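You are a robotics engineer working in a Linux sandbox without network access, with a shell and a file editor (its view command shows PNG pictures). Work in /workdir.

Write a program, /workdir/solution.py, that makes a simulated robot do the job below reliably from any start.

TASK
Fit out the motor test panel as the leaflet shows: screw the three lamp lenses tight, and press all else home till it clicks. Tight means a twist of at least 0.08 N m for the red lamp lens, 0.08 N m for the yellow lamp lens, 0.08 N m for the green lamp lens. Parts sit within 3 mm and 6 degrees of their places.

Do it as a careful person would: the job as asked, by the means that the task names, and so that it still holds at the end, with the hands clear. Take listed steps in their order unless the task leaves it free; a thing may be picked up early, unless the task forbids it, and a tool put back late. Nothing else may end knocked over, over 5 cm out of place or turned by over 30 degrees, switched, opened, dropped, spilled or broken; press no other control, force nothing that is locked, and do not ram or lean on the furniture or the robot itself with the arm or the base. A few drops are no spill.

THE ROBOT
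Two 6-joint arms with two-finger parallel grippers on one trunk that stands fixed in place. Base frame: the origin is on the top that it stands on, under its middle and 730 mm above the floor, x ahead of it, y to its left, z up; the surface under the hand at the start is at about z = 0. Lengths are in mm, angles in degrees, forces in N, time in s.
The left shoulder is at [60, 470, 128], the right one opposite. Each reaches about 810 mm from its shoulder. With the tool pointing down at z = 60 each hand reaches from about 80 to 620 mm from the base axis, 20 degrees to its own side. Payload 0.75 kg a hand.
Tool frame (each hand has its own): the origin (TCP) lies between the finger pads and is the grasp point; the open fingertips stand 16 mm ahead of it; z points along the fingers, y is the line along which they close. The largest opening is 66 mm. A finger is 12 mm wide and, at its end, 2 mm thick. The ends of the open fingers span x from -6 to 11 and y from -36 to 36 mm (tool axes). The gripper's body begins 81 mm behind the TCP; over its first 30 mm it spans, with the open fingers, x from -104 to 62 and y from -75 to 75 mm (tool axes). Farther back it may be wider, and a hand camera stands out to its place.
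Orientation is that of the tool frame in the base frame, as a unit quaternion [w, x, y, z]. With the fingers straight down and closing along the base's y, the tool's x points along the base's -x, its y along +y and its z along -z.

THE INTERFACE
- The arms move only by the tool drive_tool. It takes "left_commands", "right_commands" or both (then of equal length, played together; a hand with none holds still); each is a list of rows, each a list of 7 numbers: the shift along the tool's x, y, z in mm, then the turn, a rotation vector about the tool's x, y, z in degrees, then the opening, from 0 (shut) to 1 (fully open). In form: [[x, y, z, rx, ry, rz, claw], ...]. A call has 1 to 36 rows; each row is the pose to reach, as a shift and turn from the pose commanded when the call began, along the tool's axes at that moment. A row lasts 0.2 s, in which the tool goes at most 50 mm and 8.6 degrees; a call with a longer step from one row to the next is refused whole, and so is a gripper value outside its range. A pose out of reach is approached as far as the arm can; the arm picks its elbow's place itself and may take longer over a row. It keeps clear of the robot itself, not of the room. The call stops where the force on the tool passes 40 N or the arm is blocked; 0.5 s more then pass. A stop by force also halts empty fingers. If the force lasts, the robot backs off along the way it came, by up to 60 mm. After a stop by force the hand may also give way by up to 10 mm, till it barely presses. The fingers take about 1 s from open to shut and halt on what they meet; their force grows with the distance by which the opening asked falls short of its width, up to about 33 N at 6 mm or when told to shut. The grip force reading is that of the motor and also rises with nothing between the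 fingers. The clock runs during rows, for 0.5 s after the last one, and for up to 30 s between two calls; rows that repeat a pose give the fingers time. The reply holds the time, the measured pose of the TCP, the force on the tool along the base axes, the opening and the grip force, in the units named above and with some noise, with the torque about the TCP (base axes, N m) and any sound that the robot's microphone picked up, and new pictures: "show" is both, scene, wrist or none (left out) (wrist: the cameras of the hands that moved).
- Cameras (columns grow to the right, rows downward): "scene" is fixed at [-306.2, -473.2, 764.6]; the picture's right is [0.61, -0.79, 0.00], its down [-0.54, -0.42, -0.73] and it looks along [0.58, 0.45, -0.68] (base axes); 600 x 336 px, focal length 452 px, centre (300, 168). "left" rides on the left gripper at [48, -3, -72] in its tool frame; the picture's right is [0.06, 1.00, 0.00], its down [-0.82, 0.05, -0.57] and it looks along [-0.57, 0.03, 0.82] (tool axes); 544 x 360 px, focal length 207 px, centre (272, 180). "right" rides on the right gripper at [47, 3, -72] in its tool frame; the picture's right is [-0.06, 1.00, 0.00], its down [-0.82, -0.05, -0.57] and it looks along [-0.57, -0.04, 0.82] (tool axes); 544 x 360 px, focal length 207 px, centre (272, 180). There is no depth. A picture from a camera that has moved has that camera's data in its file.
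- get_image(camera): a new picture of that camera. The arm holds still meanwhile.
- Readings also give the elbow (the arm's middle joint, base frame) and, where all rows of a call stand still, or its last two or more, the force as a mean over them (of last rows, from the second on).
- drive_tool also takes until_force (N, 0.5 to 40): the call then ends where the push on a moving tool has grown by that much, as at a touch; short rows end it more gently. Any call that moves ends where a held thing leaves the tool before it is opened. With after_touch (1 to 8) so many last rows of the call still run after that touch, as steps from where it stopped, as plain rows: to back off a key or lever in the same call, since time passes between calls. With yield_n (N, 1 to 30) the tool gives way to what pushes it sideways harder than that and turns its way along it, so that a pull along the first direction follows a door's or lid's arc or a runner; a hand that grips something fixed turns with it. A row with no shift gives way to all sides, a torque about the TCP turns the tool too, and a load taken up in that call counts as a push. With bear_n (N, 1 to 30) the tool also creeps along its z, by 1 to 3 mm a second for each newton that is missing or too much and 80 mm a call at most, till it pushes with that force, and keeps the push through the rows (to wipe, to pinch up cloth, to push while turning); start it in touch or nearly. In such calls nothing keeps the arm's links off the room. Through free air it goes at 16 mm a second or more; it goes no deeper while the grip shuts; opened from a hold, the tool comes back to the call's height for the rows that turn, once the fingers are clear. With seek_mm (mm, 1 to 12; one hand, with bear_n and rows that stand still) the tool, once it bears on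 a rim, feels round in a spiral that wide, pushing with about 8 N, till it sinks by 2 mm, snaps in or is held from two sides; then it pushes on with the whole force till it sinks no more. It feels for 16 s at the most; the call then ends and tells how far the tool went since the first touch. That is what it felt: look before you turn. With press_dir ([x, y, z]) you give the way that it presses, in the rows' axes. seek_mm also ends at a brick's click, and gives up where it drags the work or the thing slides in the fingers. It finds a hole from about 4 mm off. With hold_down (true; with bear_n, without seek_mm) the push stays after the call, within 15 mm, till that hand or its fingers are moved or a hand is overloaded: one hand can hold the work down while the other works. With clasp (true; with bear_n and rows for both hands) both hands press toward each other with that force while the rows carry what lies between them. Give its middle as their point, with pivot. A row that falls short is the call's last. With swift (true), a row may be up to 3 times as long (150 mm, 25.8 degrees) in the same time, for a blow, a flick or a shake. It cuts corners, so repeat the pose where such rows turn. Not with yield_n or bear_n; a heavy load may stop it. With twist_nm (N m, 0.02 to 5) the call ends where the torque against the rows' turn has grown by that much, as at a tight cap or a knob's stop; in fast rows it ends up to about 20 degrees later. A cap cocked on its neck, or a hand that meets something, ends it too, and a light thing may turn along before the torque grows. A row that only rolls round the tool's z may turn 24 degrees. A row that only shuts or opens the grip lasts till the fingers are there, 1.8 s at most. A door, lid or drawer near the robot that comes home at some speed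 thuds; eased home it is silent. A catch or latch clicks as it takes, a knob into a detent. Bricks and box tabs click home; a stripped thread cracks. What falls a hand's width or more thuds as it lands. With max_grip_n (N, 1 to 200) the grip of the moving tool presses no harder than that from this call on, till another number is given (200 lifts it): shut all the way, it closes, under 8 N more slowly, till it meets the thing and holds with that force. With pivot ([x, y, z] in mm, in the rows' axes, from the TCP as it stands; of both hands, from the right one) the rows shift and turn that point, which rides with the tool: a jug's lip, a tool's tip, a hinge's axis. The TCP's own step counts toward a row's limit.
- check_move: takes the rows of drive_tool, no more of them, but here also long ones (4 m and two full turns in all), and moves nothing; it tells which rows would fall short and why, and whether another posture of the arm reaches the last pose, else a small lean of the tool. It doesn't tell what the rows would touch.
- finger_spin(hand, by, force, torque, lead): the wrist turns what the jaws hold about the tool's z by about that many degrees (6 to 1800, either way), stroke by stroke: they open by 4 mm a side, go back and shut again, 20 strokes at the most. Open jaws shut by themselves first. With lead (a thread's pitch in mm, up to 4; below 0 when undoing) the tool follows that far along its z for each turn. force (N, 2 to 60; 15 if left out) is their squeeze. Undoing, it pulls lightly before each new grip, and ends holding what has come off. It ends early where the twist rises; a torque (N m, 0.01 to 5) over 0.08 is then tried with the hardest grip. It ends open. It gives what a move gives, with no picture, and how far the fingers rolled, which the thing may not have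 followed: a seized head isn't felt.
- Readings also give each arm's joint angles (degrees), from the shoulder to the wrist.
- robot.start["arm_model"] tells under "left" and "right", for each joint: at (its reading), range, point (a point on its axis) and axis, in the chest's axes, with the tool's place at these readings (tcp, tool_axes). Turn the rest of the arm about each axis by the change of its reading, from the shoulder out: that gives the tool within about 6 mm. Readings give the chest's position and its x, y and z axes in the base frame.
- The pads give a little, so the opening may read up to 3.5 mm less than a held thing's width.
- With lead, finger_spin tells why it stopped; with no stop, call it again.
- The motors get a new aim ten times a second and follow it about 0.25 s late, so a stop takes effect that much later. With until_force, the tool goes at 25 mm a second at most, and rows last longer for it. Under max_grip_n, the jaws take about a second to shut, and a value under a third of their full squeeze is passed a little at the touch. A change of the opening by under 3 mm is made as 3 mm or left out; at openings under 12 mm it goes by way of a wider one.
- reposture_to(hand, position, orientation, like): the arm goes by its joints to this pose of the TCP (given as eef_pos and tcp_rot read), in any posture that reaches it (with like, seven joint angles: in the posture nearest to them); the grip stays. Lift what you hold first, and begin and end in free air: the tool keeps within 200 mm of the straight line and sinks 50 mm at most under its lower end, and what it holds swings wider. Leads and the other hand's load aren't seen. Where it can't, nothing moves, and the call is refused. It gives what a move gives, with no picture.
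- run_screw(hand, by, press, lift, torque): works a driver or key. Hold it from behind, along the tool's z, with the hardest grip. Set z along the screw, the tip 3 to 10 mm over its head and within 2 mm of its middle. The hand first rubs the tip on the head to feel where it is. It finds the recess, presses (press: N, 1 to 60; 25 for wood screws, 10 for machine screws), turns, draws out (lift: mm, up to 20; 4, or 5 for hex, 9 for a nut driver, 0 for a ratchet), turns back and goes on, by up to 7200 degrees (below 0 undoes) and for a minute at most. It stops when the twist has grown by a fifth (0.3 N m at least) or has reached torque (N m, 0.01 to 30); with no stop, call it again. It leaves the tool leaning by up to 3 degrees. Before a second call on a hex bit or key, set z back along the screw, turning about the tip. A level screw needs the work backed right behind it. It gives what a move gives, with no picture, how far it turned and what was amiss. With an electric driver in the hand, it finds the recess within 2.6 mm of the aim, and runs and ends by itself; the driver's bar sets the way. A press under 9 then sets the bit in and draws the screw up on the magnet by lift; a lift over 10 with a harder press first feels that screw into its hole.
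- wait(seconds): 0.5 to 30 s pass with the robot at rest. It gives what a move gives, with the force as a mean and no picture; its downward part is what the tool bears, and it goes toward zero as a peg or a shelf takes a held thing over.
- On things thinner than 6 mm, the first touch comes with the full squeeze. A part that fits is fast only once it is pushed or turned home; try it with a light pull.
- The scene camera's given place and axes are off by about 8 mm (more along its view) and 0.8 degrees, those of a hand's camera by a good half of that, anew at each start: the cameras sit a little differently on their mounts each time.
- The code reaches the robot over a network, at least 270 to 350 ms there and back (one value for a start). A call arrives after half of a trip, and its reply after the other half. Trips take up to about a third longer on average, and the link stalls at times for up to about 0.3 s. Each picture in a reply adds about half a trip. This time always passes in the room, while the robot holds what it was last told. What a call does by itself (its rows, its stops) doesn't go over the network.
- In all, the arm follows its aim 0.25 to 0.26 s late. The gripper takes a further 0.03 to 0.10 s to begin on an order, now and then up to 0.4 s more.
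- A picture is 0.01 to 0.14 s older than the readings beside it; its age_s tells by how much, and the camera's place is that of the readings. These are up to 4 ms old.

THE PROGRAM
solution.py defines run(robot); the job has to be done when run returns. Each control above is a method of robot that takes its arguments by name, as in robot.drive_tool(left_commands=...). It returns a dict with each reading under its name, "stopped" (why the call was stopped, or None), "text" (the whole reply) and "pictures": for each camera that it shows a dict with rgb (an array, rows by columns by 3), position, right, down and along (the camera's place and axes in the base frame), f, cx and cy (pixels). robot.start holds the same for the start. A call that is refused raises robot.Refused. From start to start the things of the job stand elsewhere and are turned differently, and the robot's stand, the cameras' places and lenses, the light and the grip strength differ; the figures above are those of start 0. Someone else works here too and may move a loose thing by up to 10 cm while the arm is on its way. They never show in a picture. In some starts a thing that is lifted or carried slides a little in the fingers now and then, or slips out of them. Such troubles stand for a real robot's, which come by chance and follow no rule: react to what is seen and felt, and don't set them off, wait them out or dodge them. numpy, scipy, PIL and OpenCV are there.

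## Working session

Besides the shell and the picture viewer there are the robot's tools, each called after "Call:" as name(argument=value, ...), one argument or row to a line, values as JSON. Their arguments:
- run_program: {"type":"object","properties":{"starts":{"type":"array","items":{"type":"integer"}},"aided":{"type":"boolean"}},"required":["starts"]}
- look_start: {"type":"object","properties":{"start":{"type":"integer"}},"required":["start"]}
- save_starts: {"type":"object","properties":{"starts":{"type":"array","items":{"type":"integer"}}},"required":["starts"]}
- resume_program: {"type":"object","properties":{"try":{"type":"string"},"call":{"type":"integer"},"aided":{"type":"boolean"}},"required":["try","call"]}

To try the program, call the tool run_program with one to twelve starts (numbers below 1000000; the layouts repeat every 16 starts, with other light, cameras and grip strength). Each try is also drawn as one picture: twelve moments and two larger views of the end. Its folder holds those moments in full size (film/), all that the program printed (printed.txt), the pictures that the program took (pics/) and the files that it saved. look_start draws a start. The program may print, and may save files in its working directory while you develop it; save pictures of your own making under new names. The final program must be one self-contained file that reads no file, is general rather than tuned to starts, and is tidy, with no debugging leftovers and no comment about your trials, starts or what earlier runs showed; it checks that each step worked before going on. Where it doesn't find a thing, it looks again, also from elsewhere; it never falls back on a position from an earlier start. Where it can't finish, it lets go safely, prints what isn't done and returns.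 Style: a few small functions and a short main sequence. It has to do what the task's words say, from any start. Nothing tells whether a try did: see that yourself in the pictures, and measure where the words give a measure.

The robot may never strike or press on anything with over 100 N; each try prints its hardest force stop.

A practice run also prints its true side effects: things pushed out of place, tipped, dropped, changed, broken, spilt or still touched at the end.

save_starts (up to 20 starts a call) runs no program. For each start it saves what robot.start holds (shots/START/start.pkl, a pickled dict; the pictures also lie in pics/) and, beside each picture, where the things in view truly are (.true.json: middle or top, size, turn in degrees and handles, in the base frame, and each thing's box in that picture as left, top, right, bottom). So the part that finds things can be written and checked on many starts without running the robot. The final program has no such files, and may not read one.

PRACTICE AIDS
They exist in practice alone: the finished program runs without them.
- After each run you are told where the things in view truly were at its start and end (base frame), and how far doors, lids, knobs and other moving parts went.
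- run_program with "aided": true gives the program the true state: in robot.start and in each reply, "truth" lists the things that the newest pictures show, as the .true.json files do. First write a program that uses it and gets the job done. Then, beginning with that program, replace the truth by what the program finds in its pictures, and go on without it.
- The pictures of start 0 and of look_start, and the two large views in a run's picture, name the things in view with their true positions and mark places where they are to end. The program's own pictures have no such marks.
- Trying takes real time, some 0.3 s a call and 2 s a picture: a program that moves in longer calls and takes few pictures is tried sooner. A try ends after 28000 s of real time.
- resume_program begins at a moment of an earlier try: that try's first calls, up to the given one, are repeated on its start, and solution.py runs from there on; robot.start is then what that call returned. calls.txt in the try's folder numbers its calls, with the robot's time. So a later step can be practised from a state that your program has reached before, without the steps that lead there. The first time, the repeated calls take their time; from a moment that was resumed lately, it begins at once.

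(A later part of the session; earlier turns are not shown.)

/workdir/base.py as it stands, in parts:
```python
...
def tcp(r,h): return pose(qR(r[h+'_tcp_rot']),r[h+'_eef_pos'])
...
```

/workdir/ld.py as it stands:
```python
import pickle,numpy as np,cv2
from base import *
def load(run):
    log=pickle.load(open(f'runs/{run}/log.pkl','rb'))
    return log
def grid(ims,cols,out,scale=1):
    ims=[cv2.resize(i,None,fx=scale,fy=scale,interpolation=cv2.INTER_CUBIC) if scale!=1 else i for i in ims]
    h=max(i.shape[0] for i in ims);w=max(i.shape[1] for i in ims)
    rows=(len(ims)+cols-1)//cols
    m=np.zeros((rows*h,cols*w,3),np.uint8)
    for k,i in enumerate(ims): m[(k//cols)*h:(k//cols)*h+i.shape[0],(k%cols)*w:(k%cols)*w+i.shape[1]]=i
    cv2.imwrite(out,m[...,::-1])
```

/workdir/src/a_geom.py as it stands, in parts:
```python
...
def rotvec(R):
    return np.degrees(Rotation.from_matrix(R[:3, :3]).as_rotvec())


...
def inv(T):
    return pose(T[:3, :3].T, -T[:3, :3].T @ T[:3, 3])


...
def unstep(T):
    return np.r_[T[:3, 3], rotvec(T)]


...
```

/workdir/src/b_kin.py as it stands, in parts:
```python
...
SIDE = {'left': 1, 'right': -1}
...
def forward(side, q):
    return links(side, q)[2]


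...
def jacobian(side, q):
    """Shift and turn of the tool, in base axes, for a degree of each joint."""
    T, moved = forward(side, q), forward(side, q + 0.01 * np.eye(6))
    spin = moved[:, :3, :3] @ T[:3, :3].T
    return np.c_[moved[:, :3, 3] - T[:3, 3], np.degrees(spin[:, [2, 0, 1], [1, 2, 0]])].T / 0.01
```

```bash
cd /workdir; tail -qn 3 runs/005*/printed.txt; sed -n 100,124p top.txt
```

```text
1798383659 261
1798383543 226
1798383670 222
1798383669 270
1798383545 315
1798383541 312
1798383589 308
1798383585 321
1798383655 270
1798383538 312
1798383598 304
1798383595 314
MiB Mem :   3984.7 total,   3155.6 free,    755.6 used,    291.3 buff/cache     
MiB Swap:      0.0 total,      0.0 free,      0.0 used.   3229.1 avail Mem 

  PID USER      PR  NI    VIRT    RES    SHR S  %CPU  %MEM     TIME+ COMMAND
    1 root      10 -10   75124  20068   9996 S   0.0   0.5   0:10.81 process_a+
    2 root      20   0       0      0      0 S   0.0   0.0   0:00.00 kthreadd
    3 root      20   0       0      0      0 S   0.0   0.0   0:00.00 pool_work+
    4 root       0 -20       0      0      0 I   0.0   0.0   0:00.00 kworker/R+
    5 root       0 -20       0      0      0 I   0.0   0.0   0:00.00 kworker/R+
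top - 15:00:16 up 57 min,  0 users,  load average: 0.14, 0.08, 0.02
Tasks: 112 total, 1 running, 111 sleep, 0 d-sleep, 0 stopped, 0 zombie
%Cpu(s):  0.0 us,  2.4 sy,  0.0 ni, 97.6 id,  0.0 wa,  0.0 hi,  0.0 si,  0.0 st 
MiB Mem :   3984.7 total,   3149.6 free,    766.5 used,    286.5 buff/cache     
MiB Swap:      0.0 total,      0.0 free,      0.0 used.   3218.2 avail Mem 

  PID USER      PR  NI    VIRT    RES    SHR S  %CPU  %MEM     TIME+ COMMAND
  440 root      20   0   33832  19300   5556 S   4.9   0.5   0:11.30 python3.13
 1591 agent     20   0    8488   5560   3296 R   4.9   0.1   0:00.01 top
    1 root      10 -10   75120  20096   9996 S   0.0   0.5   0:10.93 process_a+
    2 root      20   0       0      0      0 S   0.0   0.0   0:00.00 kthreadd
    3 root      20   0       0      0      0 S   0.0   0.0   0:00.00 pool_work+
top - 15:00:31 up 58 min,  0 users,  load average: 0.11, 0.08, 0.02
Tasks: 112 total, 1 running, 111 sleep, 0 d-sleep, 0 stopped, 0 zombie
%Cpu(s):  0.0 us,  0.0 sy,  0.0 ni,100.0 id,  0.0 wa,  0.0 hi,  0.0 si,  0.0 st 
MiB Mem :   3984.7 total,   3157.9 free,    773.8 used,    270.9 buff/cache     
```

```bash
cd /workdir
cat > g4.py <<'E'
from dev import *
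def fuse_q(side,r,h):
    q=np.array(r[h+'_joint angles'])[[0,1,3,4,5,6]];T=B.tcp(r,h);F=forward(side,q)
    e=np.r_[T[:3,3]-F[:3,3],rotvec(T[:3,:3]@F[:3,:3].T)];W=np.array([10,10,10,15,15,15.])
    J=jacobian(side,q)*W[:,None]
    return q+np.linalg.solve(J.T@J+np.eye(6)/.035**2,J.T@(e*W))
if __name__=='__main__':
  R=[];d=[]
  for s in [16]+list(range(1,12)):
    for r in load('005_start%d'%s):
        h=r['h'];q=fuse_q(SIDE[h],r,h)
        d.append((forward(SIDE[h],np.array(r[h+'_joint angles'])[[0,1,3,4,5,6]])[:3,3]-r[h+'_eef_pos'])*[1,SIDE[h],1])
        R.append((s,SIDE[h],r['tag']=='fine',*q,*r['qc'],*(r['qd']-r['q0']),*(forward(SIDE[h],q)[:3,3]-forward(SIDE[h],r['qd'])[:3,3]),*(q-r['qd'])))
  print(np.mean(d,0),np.std(d,0))
  R=np.array(R);q=R[:,3:9];qc=R[:,9:15];dq=R[:,15:21];fine=R[:,2]>0
  print('pos err big',R[~fine,21:24].mean(0),R[~fine,21:24].std(0),'fine',R[fine,21:24].mean(0),R[fine,21:24].std(0))
  sn=lambda a:np.sin(np.radians(a));cs=lambda a:np.cos(np.radians(a))
  p=q[:,1]+q[:,2]
  rad=sn(p)*cs(q[:,4])+cs(p)*sn(q[:,4])*cs(q[:,3])
  for j in range(6):
    e=(q-qc)[:,j];sg=np.sign(dq[:,j]);ok=~fine&(np.abs(dq[:,j])>1.5)
    A=[np.ones(len(q)),-sg]
    if j==1:A+=[sn(q[:,1]+11.2),sn(p),rad,-sg*sn(q[:,1]+11.2)]
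    if j==2:A+=[sn(p),rad]
    if j==3:A+=[sn(p)*sn(q[:,3])*sn(q[:,4])]
    if j==4:A+=[sn(p)*cs(q[:,3])*cs(q[:,4])+cs(p)*sn(q[:,4])]
    A=np.array(A).T;x=np.linalg.lstsq(A[ok],e[ok],rcond=None)[0];res=e-A@x
    print(j,x,'res',res[ok].std().round(3),'small',res[fine&(np.abs(dq[:,j])>.05)].std().round(3),(res*sg)[fine&(np.abs(dq[:,j])>.05)].mean().round(3))
    print('    f per arm',np.array([(-res*sg)[ok&(R[:,0]==s)&(R[:,1]==h)].mean() for s in (16,1,2,3,4,5,6) for h in (1,-1)]))
    print('    g per arm',np.array([(res)[ok&(R[:,0]==s)&(R[:,1]==h)].mean() for s in (16,1,2,3,4,5,6) for h in (1,-1)]))
E
python3 g4.py
```

```text
[-0.    0.   -0.04] [0.25 0.21 0.3 ]
pos err big [-0.06  0.08 -0.58] [0.99 0.96 3.44] fine [ 0.03  0.01 -1.05] [0.95 0.81 3.13]
0 [-0.01  0.17] res 0.162 small 0.091 0.02
    f per arm [-0.04  0.    0.01  0.04  0.06 -0.02 -0.02 -0.03 -0.01  0.04 -0.   -0.    0.06 -0.  ]
    g per arm [-0.01  0.04  0.01  0.03  0.06 -0.04 -0.03  0.01  0.04  0.03 -0.06  0.04  0.05  0.02]
1 [ 1.6   0.83  1.05 -0.86  0.09  0.47] res 0.276 small 0.298 0.139
    f per arm [-0.08 -0.06 -0.03 -0.02  0.11 -0.07 -0.03 -0.06  0.08 -0.05 -0.02  0.03  0.06 -0.16]
    g per arm [-0.06  0.02  0.03  0.01  0.03 -0.03 -0.01  0.01  0.01 -0.   -0.04 -0.02 -0.03  0.1 ]
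2 [-2.76  0.44  3.18  0.27] res 0.42 small 0.452 -0.0
    f per arm [ 0.04 -0.   -0.19 -0.06 -0.06 -0.05 -0.   -0.11 -0.03 -0.01  0.03  0.05  0.11 -0.16]
    g per arm [ 0.09  0.   -0.03 -0.05 -0.04  0.14 -0.07  0.05 -0.    0.02  0.04  0.03  0.04 -0.29]
3 [ 0.    0.14 -0.42] res 0.161 small 0.201 0.018
    f per arm [-0.07  0.    0.01  0.09  0.01  0.01  0.03  0.   -0.07  0.04  0.03 -0.    0.06 -0.02]
    g per arm [-0.   -0.03 -0.11 -0.05 -0.05 -0.01 -0.02  0.06  0.04 -0.01  0.06  0.01 -0.07  0.02]
4 [-0.    0.19  0.27] res 0.272 small 0.283 -0.012
    f per arm [ 0.08  0.01 -0.13 -0.01  0.08 -0.   -0.01  0.02 -0.07 -0.03  0.03 -0.03  0.02 -0.11]
    g per arm [-0.   -0.03  0.1  -0.04  0.01 -0.12  0.04 -0.07 -0.01 -0.1  -0.01  0.   -0.01  0.11]
5 [-0.06  0.28] res 0.217 small 0.156 -0.037
    f per arm [-0.01 -0.03 -0.04  0.08 -0.   -0.05 -0.04 -0.01  0.01 -0.01  0.07 -0.08  0.05  0.08]
    g per arm [-0.01 -0.01 -0.02  0.12  0.02 -0.09  0.04  0.01  0.02  0.05 -0.03  0.06  0.09  0.05]
```

```bash
cd /workdir; cat > g5.py <<'E'
from g4 import *
for s in [3]:
    for r in load('005_start%d'%s):
        h=r['h']
        if h!='left': continue
        q=fuse_q(SIDE[h],r,h);e=unstep(forward(1,q)@inv(forward(1,r['qd'])));e[:3]=forward(1,q)[:3,3]-forward(1,r['qd'])[:3,3]
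        print(r['tag'].ljust(6),np.array2string(r['qd'],precision=0),'dq',np.array2string(r['qd']-r['q0'],precision=1),'err',q-r['qd'],np.array2string(e,precision=1))
E
python3 g5.py
```

```text
survey [ 50. -30. 110.   4. 103.  50.] dq [ -3.1 -54.1  59.3   3.8  -2.9  -2.3] err [ 0.23 -0.19  0.06 -0.06 -0.32  0.07] [-0.1 -0.7  0.3 -0.3 -0.3 -0.1]
survey [ 28.  -8.  91.   2. 101.  29.] dq [-21.5  22.3 -19.1  -1.5  -1.6 -21.7] err [-0.45 -0.19 -0.26  0.07  0.37 -0.57] [ 0.2  2.3  2.4 -0.1 -0.  -0.1]
survey [ 21.  14.  63.   2. 107.  21.] dq [ -7.3  22.4 -27.7  -0.7   5.6  -7. ] err [-0.19  0.29 -0.84  0.24  0.41 -0.25] [ 1.4  0.1  2.1 -0.3 -0.1 -0.1]
claw   [46.  3. 92.  4. 89. 46.] dq [ 25.9 -11.8  29.8   1.5 -19.1  25.3] err [ 0.01  0.38 -0.01 -0.06 -0.23  0.26] [ 1.  -0.8 -2.4  0.2  0.1  0.3]
claw   [46.  3. 92.  4. 89. 46.] dq [-0.  -0.4  0.   0.   0.2 -0.2] err [ 0.03  0.38 -0.04 -0.04  0.17 -0.07] [-0.  -0.1 -2.1  0.4  0.3 -0.1]
cal    [ 54.  26.  64.  -0.  89. 133.] dq [  7.6  22.9 -27.7  -3.6   0.8  86.9] err [ 0.08 -0.47  0.33  0.08 -0.06  0.12] [-1.5  0.5  2.3 -0.2 -0.1  0. ]
cal    [60. 35. 54. -0. 90. 16.] dq [   5.8    9.5  -10.5   -0.1    1.1 -117.2] err [-0.03 -0.02 -0.36 -0.11  0.29 -0.05] [ 0.7  0.1  2.1 -0.  -0.1 -0. ]
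cal    [40. 22. 90. 49. 54. 95.] dq [-20.2 -13.4  35.6  49.2 -36.3  78.9] err [-0.07  0.44  0.06 -0.23  0.11  0.16] [ 0.1  1.1 -4.8  0.5  0.4  0. ]
cal    [59. 30. 61. -0. 89. 47.] dq [ 19.7   7.6 -28.5 -48.9  34.4 -48.1] err [ 0.05 -0.15 -0.11 -0.08  0.09 -0.27] [-0.1 -0.1  1.8 -0.1 -0.2 -0.3]
fine   [60. 29. 62. -0. 89. 47.] dq [ 0.5 -0.9  1.2 -0.  -0.3  0.5] err [ 0.01  0.54  0.26  0.08 -0.33  0.05] [-0.1 -0.6 -6.   0.4  0.3  0. ]
fine   [60. 29. 62. -0. 89. 47.] dq [-0.1  0.  -0.1 -0.   0.  -0.1] err [-0.14 -0.06 -0.13 -0.    0.09 -0.13] [ 1.1  0.5  1.2 -0.1 -0.1  0. ]
cal    [64. 42. 40. -0. 98.  8.] dq [  4.4  12.9 -22.5  -0.    9.4 -39.2] err [ 0.16 -0.19 -0.59  0.    0.59 -0.  ] [-1.6 -0.2  4.9 -0.2 -0.1 -0.2]
cal    [ 59.  13.  86.  -0.  82. -87.] dq [ -4.8 -29.5  46.5  -0.  -16.8 -94.7] err [-0.26  0.39 -0.16  0.02  0.09 -0.26] [ 1.9  0.4 -2.1  0.3  0.2 -0. ]
cal    [ 67.  29.  61.  -0.  91. -26.] dq [  8.   15.9 -25.   -0.    8.7  61.8] err [ 0.05 -0.38  0.13 -0.   -0.09  0.22] [-0.5  0.2  2.6 -0.3 -0.1  0.2]
cal    [57. 28. 65. -0. 87. 34.] dq [-10.3  -0.8   4.2  -0.   -3.   59.4] err [ 0.    0.7  -0.2   0.02  0.06  0.04] [ 0.4 -0.7 -5.   0.5  0.3  0. ]
fine   [57. 29. 64. -0. 88. 34.] dq [-0.3  0.6 -0.6 -0.   0.  -0.3] err [-0.03 -0.15 -0.22  0.02  0.08 -0.02] [ 0.4 -0.3  2.4 -0.3 -0.1  0. ]
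fine   [56. 29. 64. -0. 88. 34.] dq [-0.1 -0.2  0.2 -0.   0.  -0.1] err [-0.08  0.2  -0.26  0.02  0.65 -0.09] [-0.2  1.3 -0.3  0.5  0.3 -0. ]
cal    [ 52.  21.  80.  -0.  79. 102.] dq [-3.8 -7.9 16.4 -0.  -9.5 68.2] err [-0.03  0.31  0.23 -0.01 -0.26  0.24] [ 0.1  0.3 -3.7  0.2  0.2  0.3]
cal    [ 64.  16.  88.   6.  57. -16.] dq [  11.6   -5.4    7.3    5.5  -21.6 -117.8] err [ 0.12  0.29  0.32 -0.09 -0.05 -0.16] [-1.2  0.8 -4.5  0.6  0.1 -0.3]
cal    [  76.   17.   99.  -49.   40. -104.] dq [ 11.7   0.6  10.8 -54.9 -17.  -88.1] err [-0.09  0.07  0.05  0.48 -0.09 -0.7 ] [-0.2  0.4 -1.6  0.4  0.2 -0.3]
cal    [ 75.  39.  61. -42.  96. -70.] dq [ -0.6  22.1 -38.2   6.6  56.   34.5] err [-0.1  -0.12 -0.32  0.34  0.08  0.17] [ 0.1 -0.4  1.8 -0.6  0.2  0.3]
fine   [ 75.  37.  63. -42.  95. -69.] dq [ 0.1 -1.2  2.3  0.1 -0.7  0.8] err [ 0.1   0.55  0.14  0.21 -0.12  0.2 ] [-1.3 -0.4 -5.8  0.4  0.3  0. ]
fine   [ 75.  38.  63. -42.  95. -69.] dq [ 0.1 -0.2  0.3  0.  -0.   0.1] err [ 0.18  0.2   0.36  0.08 -0.01  0.39] [-1.9  0.4 -3.4  0.3  0.1  0.1]
cal    [  73.   28.   81.  -47.   51. -103.] dq [ -2.3  -9.8  17.1  -4.9 -44.3 -34.6] err [-0.16  0.49  0.5  -0.04 -0.38  0.07] [ 0.6  1.5 -7.7  0.6  0.3 -0.1]
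up     [  73.   26.   74.  -42.   58. -112.] dq [-0.  -3.2 -6.7  5.   7.  -8.4] err [-0.01  0.36  0.27  0.13 -0.03  0.16] [-0.4  0.5 -5.5  0.4  0.3  0.1]
park   [ 12. -31. 110.  -0. 100.  12.] dq [-61.1 -56.4  35.6  41.6  42.7 123.3] err [-0.11 -0.07  0.14 -0.    0.11  0.11] [-0.8  0.6 -0.5  0.   0.2  0.2]
```

```bash
cd /workdir; cat > g5.py <<'E'
from g4 import *
R=[]
for s in [16]+list(range(1,12)):
    for r in load('005_start%d'%s):
        h=r['h'];q=fuse_q(SIDE[h],r,h)
        R.append((s,SIDE[h],r['tag'] in('fine','claw'),*q,*r['qc'],*(r['qd']-r['q0']),*r['qr']))
R=np.array(R);q=R[:,3:9];qc=R[:,9:15];dq=R[:,15:21];fine=R[:,2]>0
sn=lambda a:np.sin(np.radians(a));cs=lambda a:np.cos(np.radians(a))
p=q[:,1]+q[:,2];rad=sn(p)*cs(q[:,4])+cs(p)*sn(q[:,4])*cs(q[:,3])
reach=(305.85*sn(q[:,1]+11.2)+300*sn(p)+100*rad)/500
ok=~fine&(np.abs(dq[:,:3])>1.5).all(1);RES=[]
for j in range(6):
    e=(q-qc)[:,j];sg=np.sign(dq[:,j])
    A=[np.ones(len(q)),-sg]
    if j==1:A+=[reach,-sg*reach]
    if j==2:A+=[sn(p)+rad/3]
    if j==3:A+=[sn(p)*sn(q[:,3])*sn(q[:,4])]
    if j==4:A+=[sn(p)*cs(q[:,3])*cs(q[:,4])+cs(p)*sn(q[:,4])]
    A=np.array(A).T;x=np.linalg.lstsq(A[ok],e[ok],rcond=None)[0];res=e-A@x;RES.append(res);print(j,x,res[ok].std())
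RES=np.array(RES).T;print(np.corrcoef(RES[ok].T))
C=np.array([jacobian(-1,np.r_[0,a[1:]])@e for a,e in zip(q,RES)]);print('cart rad,tan,z,rot',C[ok].std(0));print(np.corrcoef(C[ok].T))
for lo,hi in((20,50),(50,70),(70,90),(90,140)):
    m=ok&(q[:,2]>lo)&(q[:,2]<hi);print(lo,m.sum(),RES[m].std(0),C[m].std(0))
for j in (0,1,2,4):
    best=[]
    for k in np.arange(2,400,.5):
        tot=0
        for h in (1,-1):
            m=ok&(R[:,1]==h);tot+=abs(np.mean(RES[m,j]*np.exp(1j*np.radians(k*q[m,j]))))
        best.append((tot,k))
    print(j,max(best))
E
python3 g5.py
```

```text
0 [-0.01  0.17] 0.16469906857965838
1 [-0.19  0.35  1.62  0.79] 0.2606709247772085
2 [ 0.44  0.44 -0.08] 0.38035087223559355
3 [-0.01  0.13 -0.41] 0.14684801534927905
4 [-0.    0.19  0.33] 0.2547790983236923
5 [-0.07  0.28] 0.22424789502712444
[[ 1.    0.06 -0.06 -0.34 -0.05  0.72]
 [ 0.06  1.   -0.76 -0.06  0.44  0.03]
 [-0.06 -0.76  1.    0.05 -0.8  -0.06]
 [-0.34 -0.06  0.05  1.    0.   -0.52]
 [-0.05  0.44 -0.8   0.    1.   -0.02]
 [ 0.72  0.03 -0.06 -0.52 -0.02  1.  ]]
cart rad,tan,z,rot [0.88 0.84 1.44 0.11 0.17 0.12]
[[ 1.    0.05 -0.19 -0.11 -0.06  0.  ]
 [ 0.05  1.   -0.01 -0.02 -0.01  0.13]
 [-0.19 -0.01  1.    0.01 -0.58 -0.05]
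 [-0.11 -0.02  0.01  1.   -0.01  0.07]
 [-0.06 -0.01 -0.58 -0.01  1.    0.03]
 [ 0.    0.13 -0.05  0.07  0.03  1.  ]]
20 63 [0.09 0.43 0.64 0.12 0.37 0.15] [0.78 0.78 2.59 0.11 0.25 0.14]
50 96 [0.12 0.21 0.32 0.11 0.23 0.16] [0.86 0.81 1.06 0.11 0.14 0.12]
70 68 [0.12 0.17 0.27 0.13 0.2  0.2 ] [0.79 0.83 1.   0.12 0.14 0.12]
90 115 [0.24 0.19 0.24 0.19 0.21 0.3 ] [0.96 0.91 0.96 0.11 0.15 0.12]
0 (np.float64(0.06435068312652892), np.float64(259.5))
1 (np.float64(0.09085010961996495), np.float64(224.0))
2 (np.float64(0.11158616503023261), np.float64(180.5))
4 (np.float64(0.0818183371317833), np.float64(215.0))
```

```bash
cd /workdir; ls; wc -l src/*.py *.py; cat src/a_geom.py src/b_kin.py
```

```text
_all.py
base.py
dev.py
g0.py
g1.py
g2.py
g3.py
g4.py
g5.py
ld.py
mont.py
panelP.pkl
pics
runs
shots
solution.py
src
start0
tab.py
top.txt
v
x_cal.py
   68 src/a_geom.py
   61 src/b_kin.py
   60 src/c_shape.py
  141 src/e_fit.py
  330 _all.py
   37 base.py
   52 dev.py
   19 g0.py
   26 g1.py
   36 g2.py
   26 g3.py
   30 g4.py
   31 g5.py
   12 ld.py
   14 mont.py
  196 solution.py
   11 tab.py
   67 x_cal.py
 1217 total
"""Fit out the motor test panel: find each part, stand it up if need be, and push or screw it home."""
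import itertools

import cv2
import numpy as np
from scipy.optimize import least_squares
from scipy.spatial import ConvexHull
from scipy.spatial.transform import Rotation

cv2.setNumThreads(1)

# ---------------------------------------------------------------- poses (4 x 4 matrices; mm and degrees)
X, Y, Z = np.eye(3)
DOWN = np.diag([-1.0, 1.0, -1.0])


def rot(vector):
    return cv2.Rodrigues(np.radians(np.asarray(vector, float)))[0]


def rotvec(R):
    return np.degrees(Rotation.from_matrix(R[:3, :3]).as_rotvec())


def pose(R=np.eye(3), p=(0, 0, 0)):
    T = np.eye(4)
    T[:3, :3], T[:3, 3] = R, p
    return T


def inv(T):
    return pose(T[:3, :3].T, -T[:3, :3].T @ T[:3, 3])


def apply(T, points):
    return np.asarray(points, float) @ T[:3, :3].T + T[:3, 3]


def shifted(T, by):
    return pose(T[:3, :3], T[:3, 3] + by)


def step(x):
    """The pose made of the shift x[:3] and the rotation vector x[3:]."""
    return pose(rot(x[3:]), x[:3])


def unstep(T):
    return np.r_[T[:3, 3], rotvec(T)]


def between(A, B, share):
    return pose(A[:3, :3] @ rot(share * rotvec(inv(A) @ B)), A[:3, 3] + share * (B[:3, 3] - A[:3, 3]))


def unit(v):
    return v / (np.linalg.norm(v, axis=-1, keepdims=True) + 1e-12)


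def angle(a, b):
    return np.degrees(np.arccos(np.clip(unit(a) @ unit(b), -1, 1)))


def pointing_down(p, yaw=0, lean=0):
    """A tool pose at p; a positive lean raises the camera's side of the hand."""
    return pose(rot(yaw * Z) @ DOWN @ rot(lean * Y), p)


# ---------------------------------------------------------------- the arms' joints
SIDE = {'left': 1, 'right': -1}
UPPER_ARM, FOREARM, HAND_LENGTH, ELBOW_BEND = 305.85, 300.0, 199.75, 11.23
JOINT_LOW, JOINT_HIGH = np.array([-150, -60, 14, -120, 14, -168]), np.array([150, 64, 168, 120, 121, 168])


def shoulder(side):
    return np.array([60.0, 470.0 * side, 128.0])


def turns(degrees, i, j):
    """Rotation matrices, one for each angle, that turn axis i toward axis j."""
    a = np.radians(degrees)
    R = np.zeros(np.shape(a) + (3, 3)) + np.eye(3)
    R[..., i, i] = R[..., j, j] = np.cos(a)
    R[..., j, i], R[..., i, j] = np.sin(a), -np.sin(a)
    return R


def links(side, q):
    """Elbow, wrist and tool pose for joint angles q (one set or many)."""
    waist = turns(-side * q[..., 0], 0, 1)
    elbow = shoulder(side) + UPPER_ARM * (waist @ turns(q[..., 1] + ELBOW_BEND, 2, 0))[..., 2]
    forearm = waist @ turns(q[..., 1] + q[..., 2], 2, 0)
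    wrist = elbow + FOREARM * forearm[..., 2]
    T = np.zeros(q.shape[:-1] + (4, 4)) + np.eye(4)
    T[..., :3, :3] = forearm @ turns(-side * q[..., 3], 0, 1) @ turns(q[..., 4], 2, 0) @ turns(-side * q[..., 5], 0, 1)
    T[..., :3, 3] = wrist + HAND_LENGTH * T[..., :3, 2]
    return elbow, wrist, T


def forward(side, q):
    return links(side, q)[2]


def inverse(side, T):
    """Joint angles for tool poses (one or many); out of reach the arm comes out stretched."""
    w = T[..., :3, 3] - HAND_LENGTH * T[..., :3, 2] - shoulder(side)
    out = np.hypot(w[..., 0], w[..., 1])
    far = np.clip(np.hypot(out, w[..., 2]), 20, UPPER_ARM + FOREARM - 0.01)
    waist = np.degrees(np.arctan2(w[..., 1], w[..., 0]))
    bend = np.degrees(np.arccos((far ** 2 - UPPER_ARM ** 2 - FOREARM ** 2) / (2 * UPPER_ARM * FOREARM)))
    upper = np.degrees(np.arctan2(out, w[..., 2]) - np.arccos((far ** 2 + UPPER_ARM ** 2 - FOREARM ** 2) / (2 * UPPER_ARM * far)))
    W = turns(-upper - bend, 2, 0) @ turns(-waist, 0, 1) @ T[..., :3, :3]
    roll, pitch, spin = np.degrees([np.arctan2(W[..., 1, 2], W[..., 0, 2]), np.arccos(np.clip(W[..., 2, 2], -1, 1)),
                                    np.arctan2(W[..., 2, 1], -W[..., 2, 0])])
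    return np.stack([-side * waist, upper - ELBOW_BEND, bend + ELBOW_BEND, -side * roll, pitch, -side * spin], -1)


def joint_room(q):
    """Degrees left to the nearest joint limit."""
    return np.minimum(q - JOINT_LOW, JOINT_HIGH - q).min(-1)


def jacobian(side, q):
    """Shift and turn of the tool, in base axes, for a degree of each joint."""
    T, moved = forward(side, q), forward(side, q + 0.01 * np.eye(6))
    spin = moved[:, :3, :3] @ T[:3, :3].T
    return np.c_[moved[:, :3, 3] - T[:3, 3], np.degrees(spin[:, [2, 0, 1], [1, 2, 0]])].T / 0.01
```

```bash
cd /workdir; cat src/c_shape.py src/e_fit.py; cat src/x_cal.py 2>/dev/null || cat x_cal.py
```

```text
# ---------------------------------------------------------------- shapes, made of convex pieces
def box(low, high, round_by=0.0):
    """The corner points of a box; with round_by, of one whose edges are rounded."""
    low, high = np.array(low, float), np.array(high, float)
    signs = np.array(list(itertools.product((-1, 1), repeat=3)))
    ways = unit(np.array([w for w in itertools.product((0, 1), repeat=3) if any(w)], float)) if round_by else np.zeros((1, 3))
    corners = (low + high) / 2 + signs * ((high - low) / 2 - round_by)
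    return (corners[:, None] + round_by * signs[:, None] * ways).reshape(-1, 3)


def lathe(profile, at=(0, 0), sides=32):
    """Points of a body turned about z; profile lists (radius, z)."""
    a = np.arange(sides) * 2 * np.pi / sides
    return np.vstack([np.c_[at[0] + r * np.cos(a), at[1] + r * np.sin(a), np.full(sides, z)] for r, z in profile])


def plate(low, high, heights, round_by=0.0):
    """Points of a rectangle with rounded corners at each of the heights."""
    low, high = np.array(low, float), np.array(high, float)
    ring = lathe([(round_by, 0)], sides=12)[:, :2] @ rot(15 * Z)[:2, :2] / np.cos(np.radians(15))
    signs = np.sign(lathe([(1, 0)], sides=12)[:, :2] @ rot(15 * Z)[:2, :2])
    ring = ring + (low + high) / 2 + signs * ((high - low) / 2 - round_by)
    return np.vstack([np.c_[ring, np.full(12, z)] for z in heights])


class Piece:
    """A convex body, or a flat mark that shows toward `facing`. Its outline is looked for if it has a tint."""

    def __init__(self, points, tint=None, facing=None):
        self.points, self.tint, self.facing = np.asarray(points, float), tint, facing
        self.middle = (self.points.min(0) + self.points.max(0)) / 2
        self.radius = np.linalg.norm(self.points - self.middle, axis=1).max()
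        if facing is None:
            planes = ConvexHull(self.points).equations
            self.planes = planes[np.unique(planes.round(3), axis=0, return_index=True)[1]]

    def blocks(self, eye, points, grow):
        """Which points this piece, grown by so much, hides from the eye."""
        hidden = np.zeros(len(points), bool)
        rays = unit(points - eye)
        aside = np.linalg.norm(self.middle - eye - rays * (rays @ (self.middle - eye))[:, None], axis=1)
        near = np.flatnonzero(aside < self.radius + 2 * abs(grow))
        if len(near):
            a = self.planes[:, :3] @ eye + self.planes[:, 3] - grow
            b = points[near] @ self.planes[:, :3].T + self.planes[:, 3] - grow
            t = a / np.where(a == b, 1e-9, a - b)
            enter = np.where(a > 0, np.where(b < 0, t, 2), 0).max(1)
            leave = np.where((a <= 0) & (b > 0), t, 1).min(1)
            hidden[near] = enter < leave
        return hidden


def solids(shape):
    return [piece for piece in shape if piece.facing is None]


def corners(shape):
    return np.vstack([piece.points for piece in solids(shape)])


# ---------------------------------------------------------------- fitting shapes to the edges in pictures
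def tint_level(tint, rgb):
    """A number that is higher inside a piece of this tint than around it."""
    r, g, b = rgb[..., 0], rgb[..., 1], rgb[..., 2]
    total = r + g + b + 24
    if tint in ('dark', 'light'):
        return np.log(total) * (0.8 if tint == 'light' else -0.8)
    if tint == 'white':
        return np.log(np.minimum(np.minimum(r, g), b) + 8) * 1.2
    if tint == 'grey':
        return -(rgb.max(-1) - rgb.min(-1)) / total * 7
    low, high, chroma = {
        'red': (0.12, 0.40, lambda: r - g - np.maximum(g - b, 0)), 'orange': (0.26, 0.48, lambda: r - b - np.maximum(g - 0.7 * r, 0) * 2),
        'yellow': (0.16, 0.30, lambda: np.minimum(r, g) - b), 'green': (0.11, 0.26, lambda: g - (2 * r + b) / 3 - np.maximum(b - g, 0)),
        'blue': (0.0, 0.14, lambda: b - np.maximum(r, g)), 'brass': (0.0, 0.34, lambda: (r + g) / 2 - b),
        'tan': (-0.08, 0.08, lambda: r - g)}[tint]
    return np.clip((chroma() / total - low) / (high - low), 0, 1)


class View:
    """A picture, the camera's pose, and the (shape, pose) pairs of the hand that stand in the way."""

    def __init__(self, picture, T, hand=(), balance=1.0):
        self.rgb = np.asarray(picture['rgb'], np.float32) * np.float32(balance)
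        self.f, self.centre = picture['f'], np.array([picture['cx'], picture['cy']]) - 0.5
        self.T, self.hand = T, list(hand)

    def project(self, points):
        """Pixels and depths of points that are given in the camera's axes."""
        return points[:, :2] / np.maximum(points[:, 2:], 1) * self.f + self.centre, points[:, 2]

    def pixels(self, points):
        return self.project(apply(inv(self.T), points))

    def holds(self, uv, margin=0):
        return ((uv > margin) & (uv < np.array(self.rgb.shape[1::-1]) - 1 - margin)).all(-1)

    def on_level(self, uv, z):
        rays = np.c_[(np.reshape(uv, (-1, 2)) - self.centre) / self.f, np.ones(np.size(uv) // 2)] @ self.T[:3, :3].T
        return self.T[:3, 3] + rays * ((z - self.T[2, 3]) / np.minimum(rays[:, 2], -1e-3))[:, None]

    def colours(self, uv):
        uv = uv.astype(np.float32)
        return cv2.remap(self.rgb, uv[..., 0], uv[..., 1], cv2.INTER_LINEAR, borderMode=cv2.BORDER_REPLICATE)

    def hidden(self, points, others=(), grow=1.5):
        """Which points are behind the hand or behind one of the other (shape, pose) pairs."""
        out = np.zeros(len(points), bool)
        for shape, T in [*self.hand, *others]:
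            back = inv(T)
            eye, local = apply(back, self.T[:3, 3]), apply(back, points)
            for piece in solids(shape):
                out |= piece.blocks(eye, local, grow)
        return out


def outline(shape, T, view, others=(), spacing=3.0, grow=1.5):
    """Points on the visible outlines of a shape, their outward normals in the picture, and where they come from."""
    to_camera = inv(view.T) @ T
    eye = inv(to_camera)[:3, 3]
    found = []
    for k, piece in enumerate(shape):
        if piece.tint is None or (piece.facing is not None and unit(eye - piece.middle) @ piece.facing < 0.2):
            continue
        uv, depth = view.project(apply(to_camera, piece.points))
        front = np.flatnonzero(depth > 5)
        if len(front) < 3:
            continue
        a = front[cv2.convexHull(uv[front].astype(np.float32), returnPoints=False)[:, 0]]
        b = np.roll(a, -1)
        along = uv[b] - uv[a]
        run = np.r_[0, np.cumsum(np.minimum(np.linalg.norm(along, axis=1), 300))]
        at = np.arange(0.5, int(np.clip(run[-1] / spacing, 8, 400))) * run[-1] / int(np.clip(run[-1] / spacing, 8, 400))
        i = np.minimum(np.searchsorted(run, at, 'right') - 1, len(a) - 1)
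        w = (at - run[i]) / (run[i + 1] - run[i] + 1e-9)
        points = piece.points[a[i]] + w[:, None] * (piece.points[b[i]] - piece.points[a[i]])
        found.append(np.c_[points, unit(along[i]) @ [[0, -1], [1, 0]], np.full(len(i), k), a[i], b[i], w])
    found = np.vstack(found) if found else np.zeros((0, 9))
    found = found[view.holds(view.project(apply(to_camera, found[:, :3]))[0], 3)]
    for k, piece in enumerate(shape):
        if piece.facing is None and len(found):
            found = found[~(piece.blocks(eye, found[:, :3], -0.25) & (found[:, 5] != k))]
    return found[~view.hidden(apply(T, found[:, :3]), others, grow)]


def find_edges(shape, samples, uv, view, reach):
    """For each outline point: how far out along its normal the picture's edge lies, and how clear that edge is."""
    t = np.arange(-reach - 2.5, reach + 2.6, 0.5)
    rgb = view.colours(uv[:, None] + t[:, None] * samples[:, None, 3:5])
    tints = np.array([piece.tint or '' for piece in shape])[samples[:, 5].astype(int)]
    level = np.zeros(rgb.shape[:2])
    for tint in set(tints):
        level[tints == tint] = tint_level(tint, rgb[tints == tint])
    drop = (level[:, :-6] + level[:, 1:-5] - level[:, 5:-1] - level[:, 6:])[:, 2:-2] / 2
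    best = np.argmax(np.sqrt(np.clip(drop, 0, 1)) * (1 - 0.5 * (t[5:-5] / (reach + 1)) ** 2), 1)
    rows = np.arange(len(uv))[:, None]
    near = rgb[rows, best[:, None] + np.arange(1, 10)]
    slope = np.einsum('nsc,nc->ns', near[:, :-1] - near[:, 1:], unit(near[:, 1] - near[:, -2]))
    slope = np.maximum(slope - 0.25 * slope.max(1, keepdims=True), 0) + 1e-6
    fine = slope @ np.arange(-1.75, 2, 0.5) / slope.sum(1)
    return t[5 + best] + fine, np.clip((drop[rows[:, 0], best] - 0.06) / 0.25, 0, 1)


class Fit:
    """A fitted pose; `match` is the share of its outline that lies on edges, `known` its information matrix."""

    def __init__(self, T, match=0.0, count=0, known=np.zeros((6, 6))):
        self.T, self.match, self.count, self.known = T, match, count, known


def fit(shape, T, views, spread, frame=None, reaches=(8, 5, 3, 2, 2), others=(), spacing=3.0, grow=1.5, expected=None):
    """Move a shape onto the edges in the views. It may stray from the expected pose by about `spread` in `frame`."""
    expected = T if expected is None else expected
    frame = pose(p=expected[:3, 3]) if frame is None else frame
    prior = np.diag(1 / np.asarray(spread, float) ** 2)
    for reach in reaches:
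        rows, gaps, clear = [], [], []
        for view in views:
            samples = outline(shape, T, view, others, spacing, grow)
            if not len(samples):
                continue
            world = apply(T, samples[:, :3])
            uv, depth = view.pixels(world)
            gap, sure = find_edges(shape, samples, uv, view, reach)
            normal = np.c_[samples[:, 3:5], -((uv - view.centre) * samples[:, 3:5]).sum(1) / view.f] * (view.f / depth)[:, None]
            normal = normal @ view.T[:3, :3].T @ frame[:3, :3]
            rows.append(np.c_[normal, np.radians(np.cross(apply(inv(frame), world), normal))])
            gaps.append(gap)
            clear.append(sure)
        if sum(map(len, gaps)) < 6:
            return Fit(T)
        J, gap, clear = np.vstack(rows), np.concatenate(gaps), np.concatenate(clear)
        strayed, x = unstep(inv(frame) @ T @ inv(expected) @ frame), np.zeros(6)
        for width in reach * np.array([0.6, 0.4, 0.25, 0.25]):
            weight = clear / (1 + ((gap - J @ x) / width) ** 2) ** 2 / (0.35 * reach) ** 2
            known = J.T @ (J * weight[:, None])
            x = np.linalg.solve(known + prior, J.T @ (weight * gap) - prior @ strayed)
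        T = frame @ step(x) @ inv(frame) @ T
    return Fit(T, np.mean(np.minimum(2 * clear, 1) * np.exp(-(gap - J @ x) ** 2 / 1.5)), len(gap), known)


import pickle,time
FR=np.array([0.23,0.8,0.6,0.15,0.3,0.4])
def sag(q):
    s=lambda a:np.sin(np.radians(a))
    return np.array([0,0.7+0.9*s(q[1]+11),0.35,0,0,0])
class A:
    def __init__(s,robot,h,log):
        s.r,s.h,s.side,s.log=robot,h,SIDE[h],log
        s.read(robot.start)
        T=forward(s.side,s.q-sag(s.q));x=Rotation.from_matrix(T[:3,:3]).as_quat()
        s.read(robot.reposture_to(hand=h,position=T[:3,3].tolist(),orientation=x[[3,0,1,2]].tolist()));s.cmd=T
    def read(s,r): s.q=np.array(r[s.h+'_joint angles'])[[0,1,3,4,5,6]]
    def go(s,T,tag,claw=1.,show='wrist'):
        q=inverse(s.side,T)
        if joint_room(q)<0: return
        q0=s.q.copy();d=q-q0
        A_,B_=forward(s.side,q0),forward(s.side,q)
        ts=np.linspace(0,1,21);Ts=forward(s.side,q0+ts[:,None]*d)
        n=int(np.ceil(max(1,sum(np.linalg.norm(np.diff(Ts[:,:3,3],axis=0),axis=1))/40,sum(np.linalg.norm(rotvec(inv(a)@b)) for a,b in zip(Ts,Ts[1:]))/7.5)))
        sg=np.clip(d/.05,-1,1)
        qs=[q0+d*k/n for k in range(1,n+1)]
        cm=[a-sag(a)+FR*sg for a in qs];cm+=[cm[-1]]*2+[q-sag(q)]
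        Ts=[]
        for c in cm:
            U=forward(s.side,c);V=Ts[-1] if Ts else s.cmd;x=unstep(inv(V)@U)
            m=int(np.ceil(max(1,np.linalg.norm(x[:3])/49,np.linalg.norm(x[3:])/8.4)))
            Ts+=[between(V,U,k/m) for k in range(1,m+1)]
        t=time.time()
        while Ts:
            # rotation vectors stay under a half turn within a call
            k=len(Ts) if len(Ts)<=20 else 20 if len(Ts)>25 else len(Ts)-5
            part,Ts=Ts[:k],Ts[k:]
            r=s.r.drive_tool(**{s.h+'_commands':[[*unstep(inv(s.cmd)@U).tolist(),claw] for U in part]},show='none' if Ts else show)
            s.cmd=part[-1];s.read(r)
            if r['stopped']: print(tag,r['stopped'])
        r.update(tag=tag,h=s.h,q0=q0,qd=q,qc=cm[-2],qr=cm[-1],real=time.time()-t);s.log.append(r)
        return r
def run(robot):
    log=[];t0=time.time()
    arms={h:A(robot,h,log) for h in SIDE}
    P=np.array([t for t in robot.start['truth'] if t['name']=='test panel'][0]['centre']);P[2]=0
    rng=np.random.default_rng(int(robot.start['left_eef_pos'][0]*10))
    arms['right'].go(pointing_down((250,-400,270)),'park',show='none')
    for h,a in arms.items():
        s=a.side
        for x in (170,320,440):
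            a.go(pointing_down((x,P[1]+s*320,270),0,5),'survey')
        for c in (.5,1.): a.go(pointing_down((300,P[1]+s*200,200),0,5),'claw',c)
        n=0
        for k in range(400):
            lean=rng.choice([0,0,0,45,-45,20,-20]);yaw=rng.uniform(-180,180)
            T=pointing_down(P+[rng.uniform(-80,60),rng.uniform(-110,110),rng.uniform(125,170)],yaw,lean)
            q=inverse(s,T)
            if joint_room(q)<3 or np.abs(q-a.q).max()>130: continue
            el,wr,Ts=links(s,a.q+np.linspace(0,1,12)[:,None]*(q-a.q))
            if wr[:,0].max()>440 or Ts[:,2,3].min()<120 or Ts[:,0,3].max()>440 or (Ts[:,0,3]-110*Ts[:,0,0]-120*Ts[:,0,2]).max()>490 or wr[:,0].min()<150: continue
            cam=apply(T,[48,0,-72]);way=T[:3,:3]@[-.3,0,.95];hit=cam+way*(cam[2]-35)/-way[2]
            if np.abs(hit-P)[0]>80 or np.abs(hit-P)[1]>120: continue
            a.go(T,'cal');n+=1
            if n%4==0:
                for m in (3,1):
                    a.go(shifted(forward(s,a.q),rng.normal(size=3)*m),'fine',show='none')
            if n==13: break
        a.go(shifted(forward(s,a.q),(0,0,60)),'up',show='none')
        a.go(pointing_down((250,s*430,270)),'park',show='none')
    pickle.dump(log,open('log.pkl','wb'))
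    print(round(t0),round(time.time()-t0))
```

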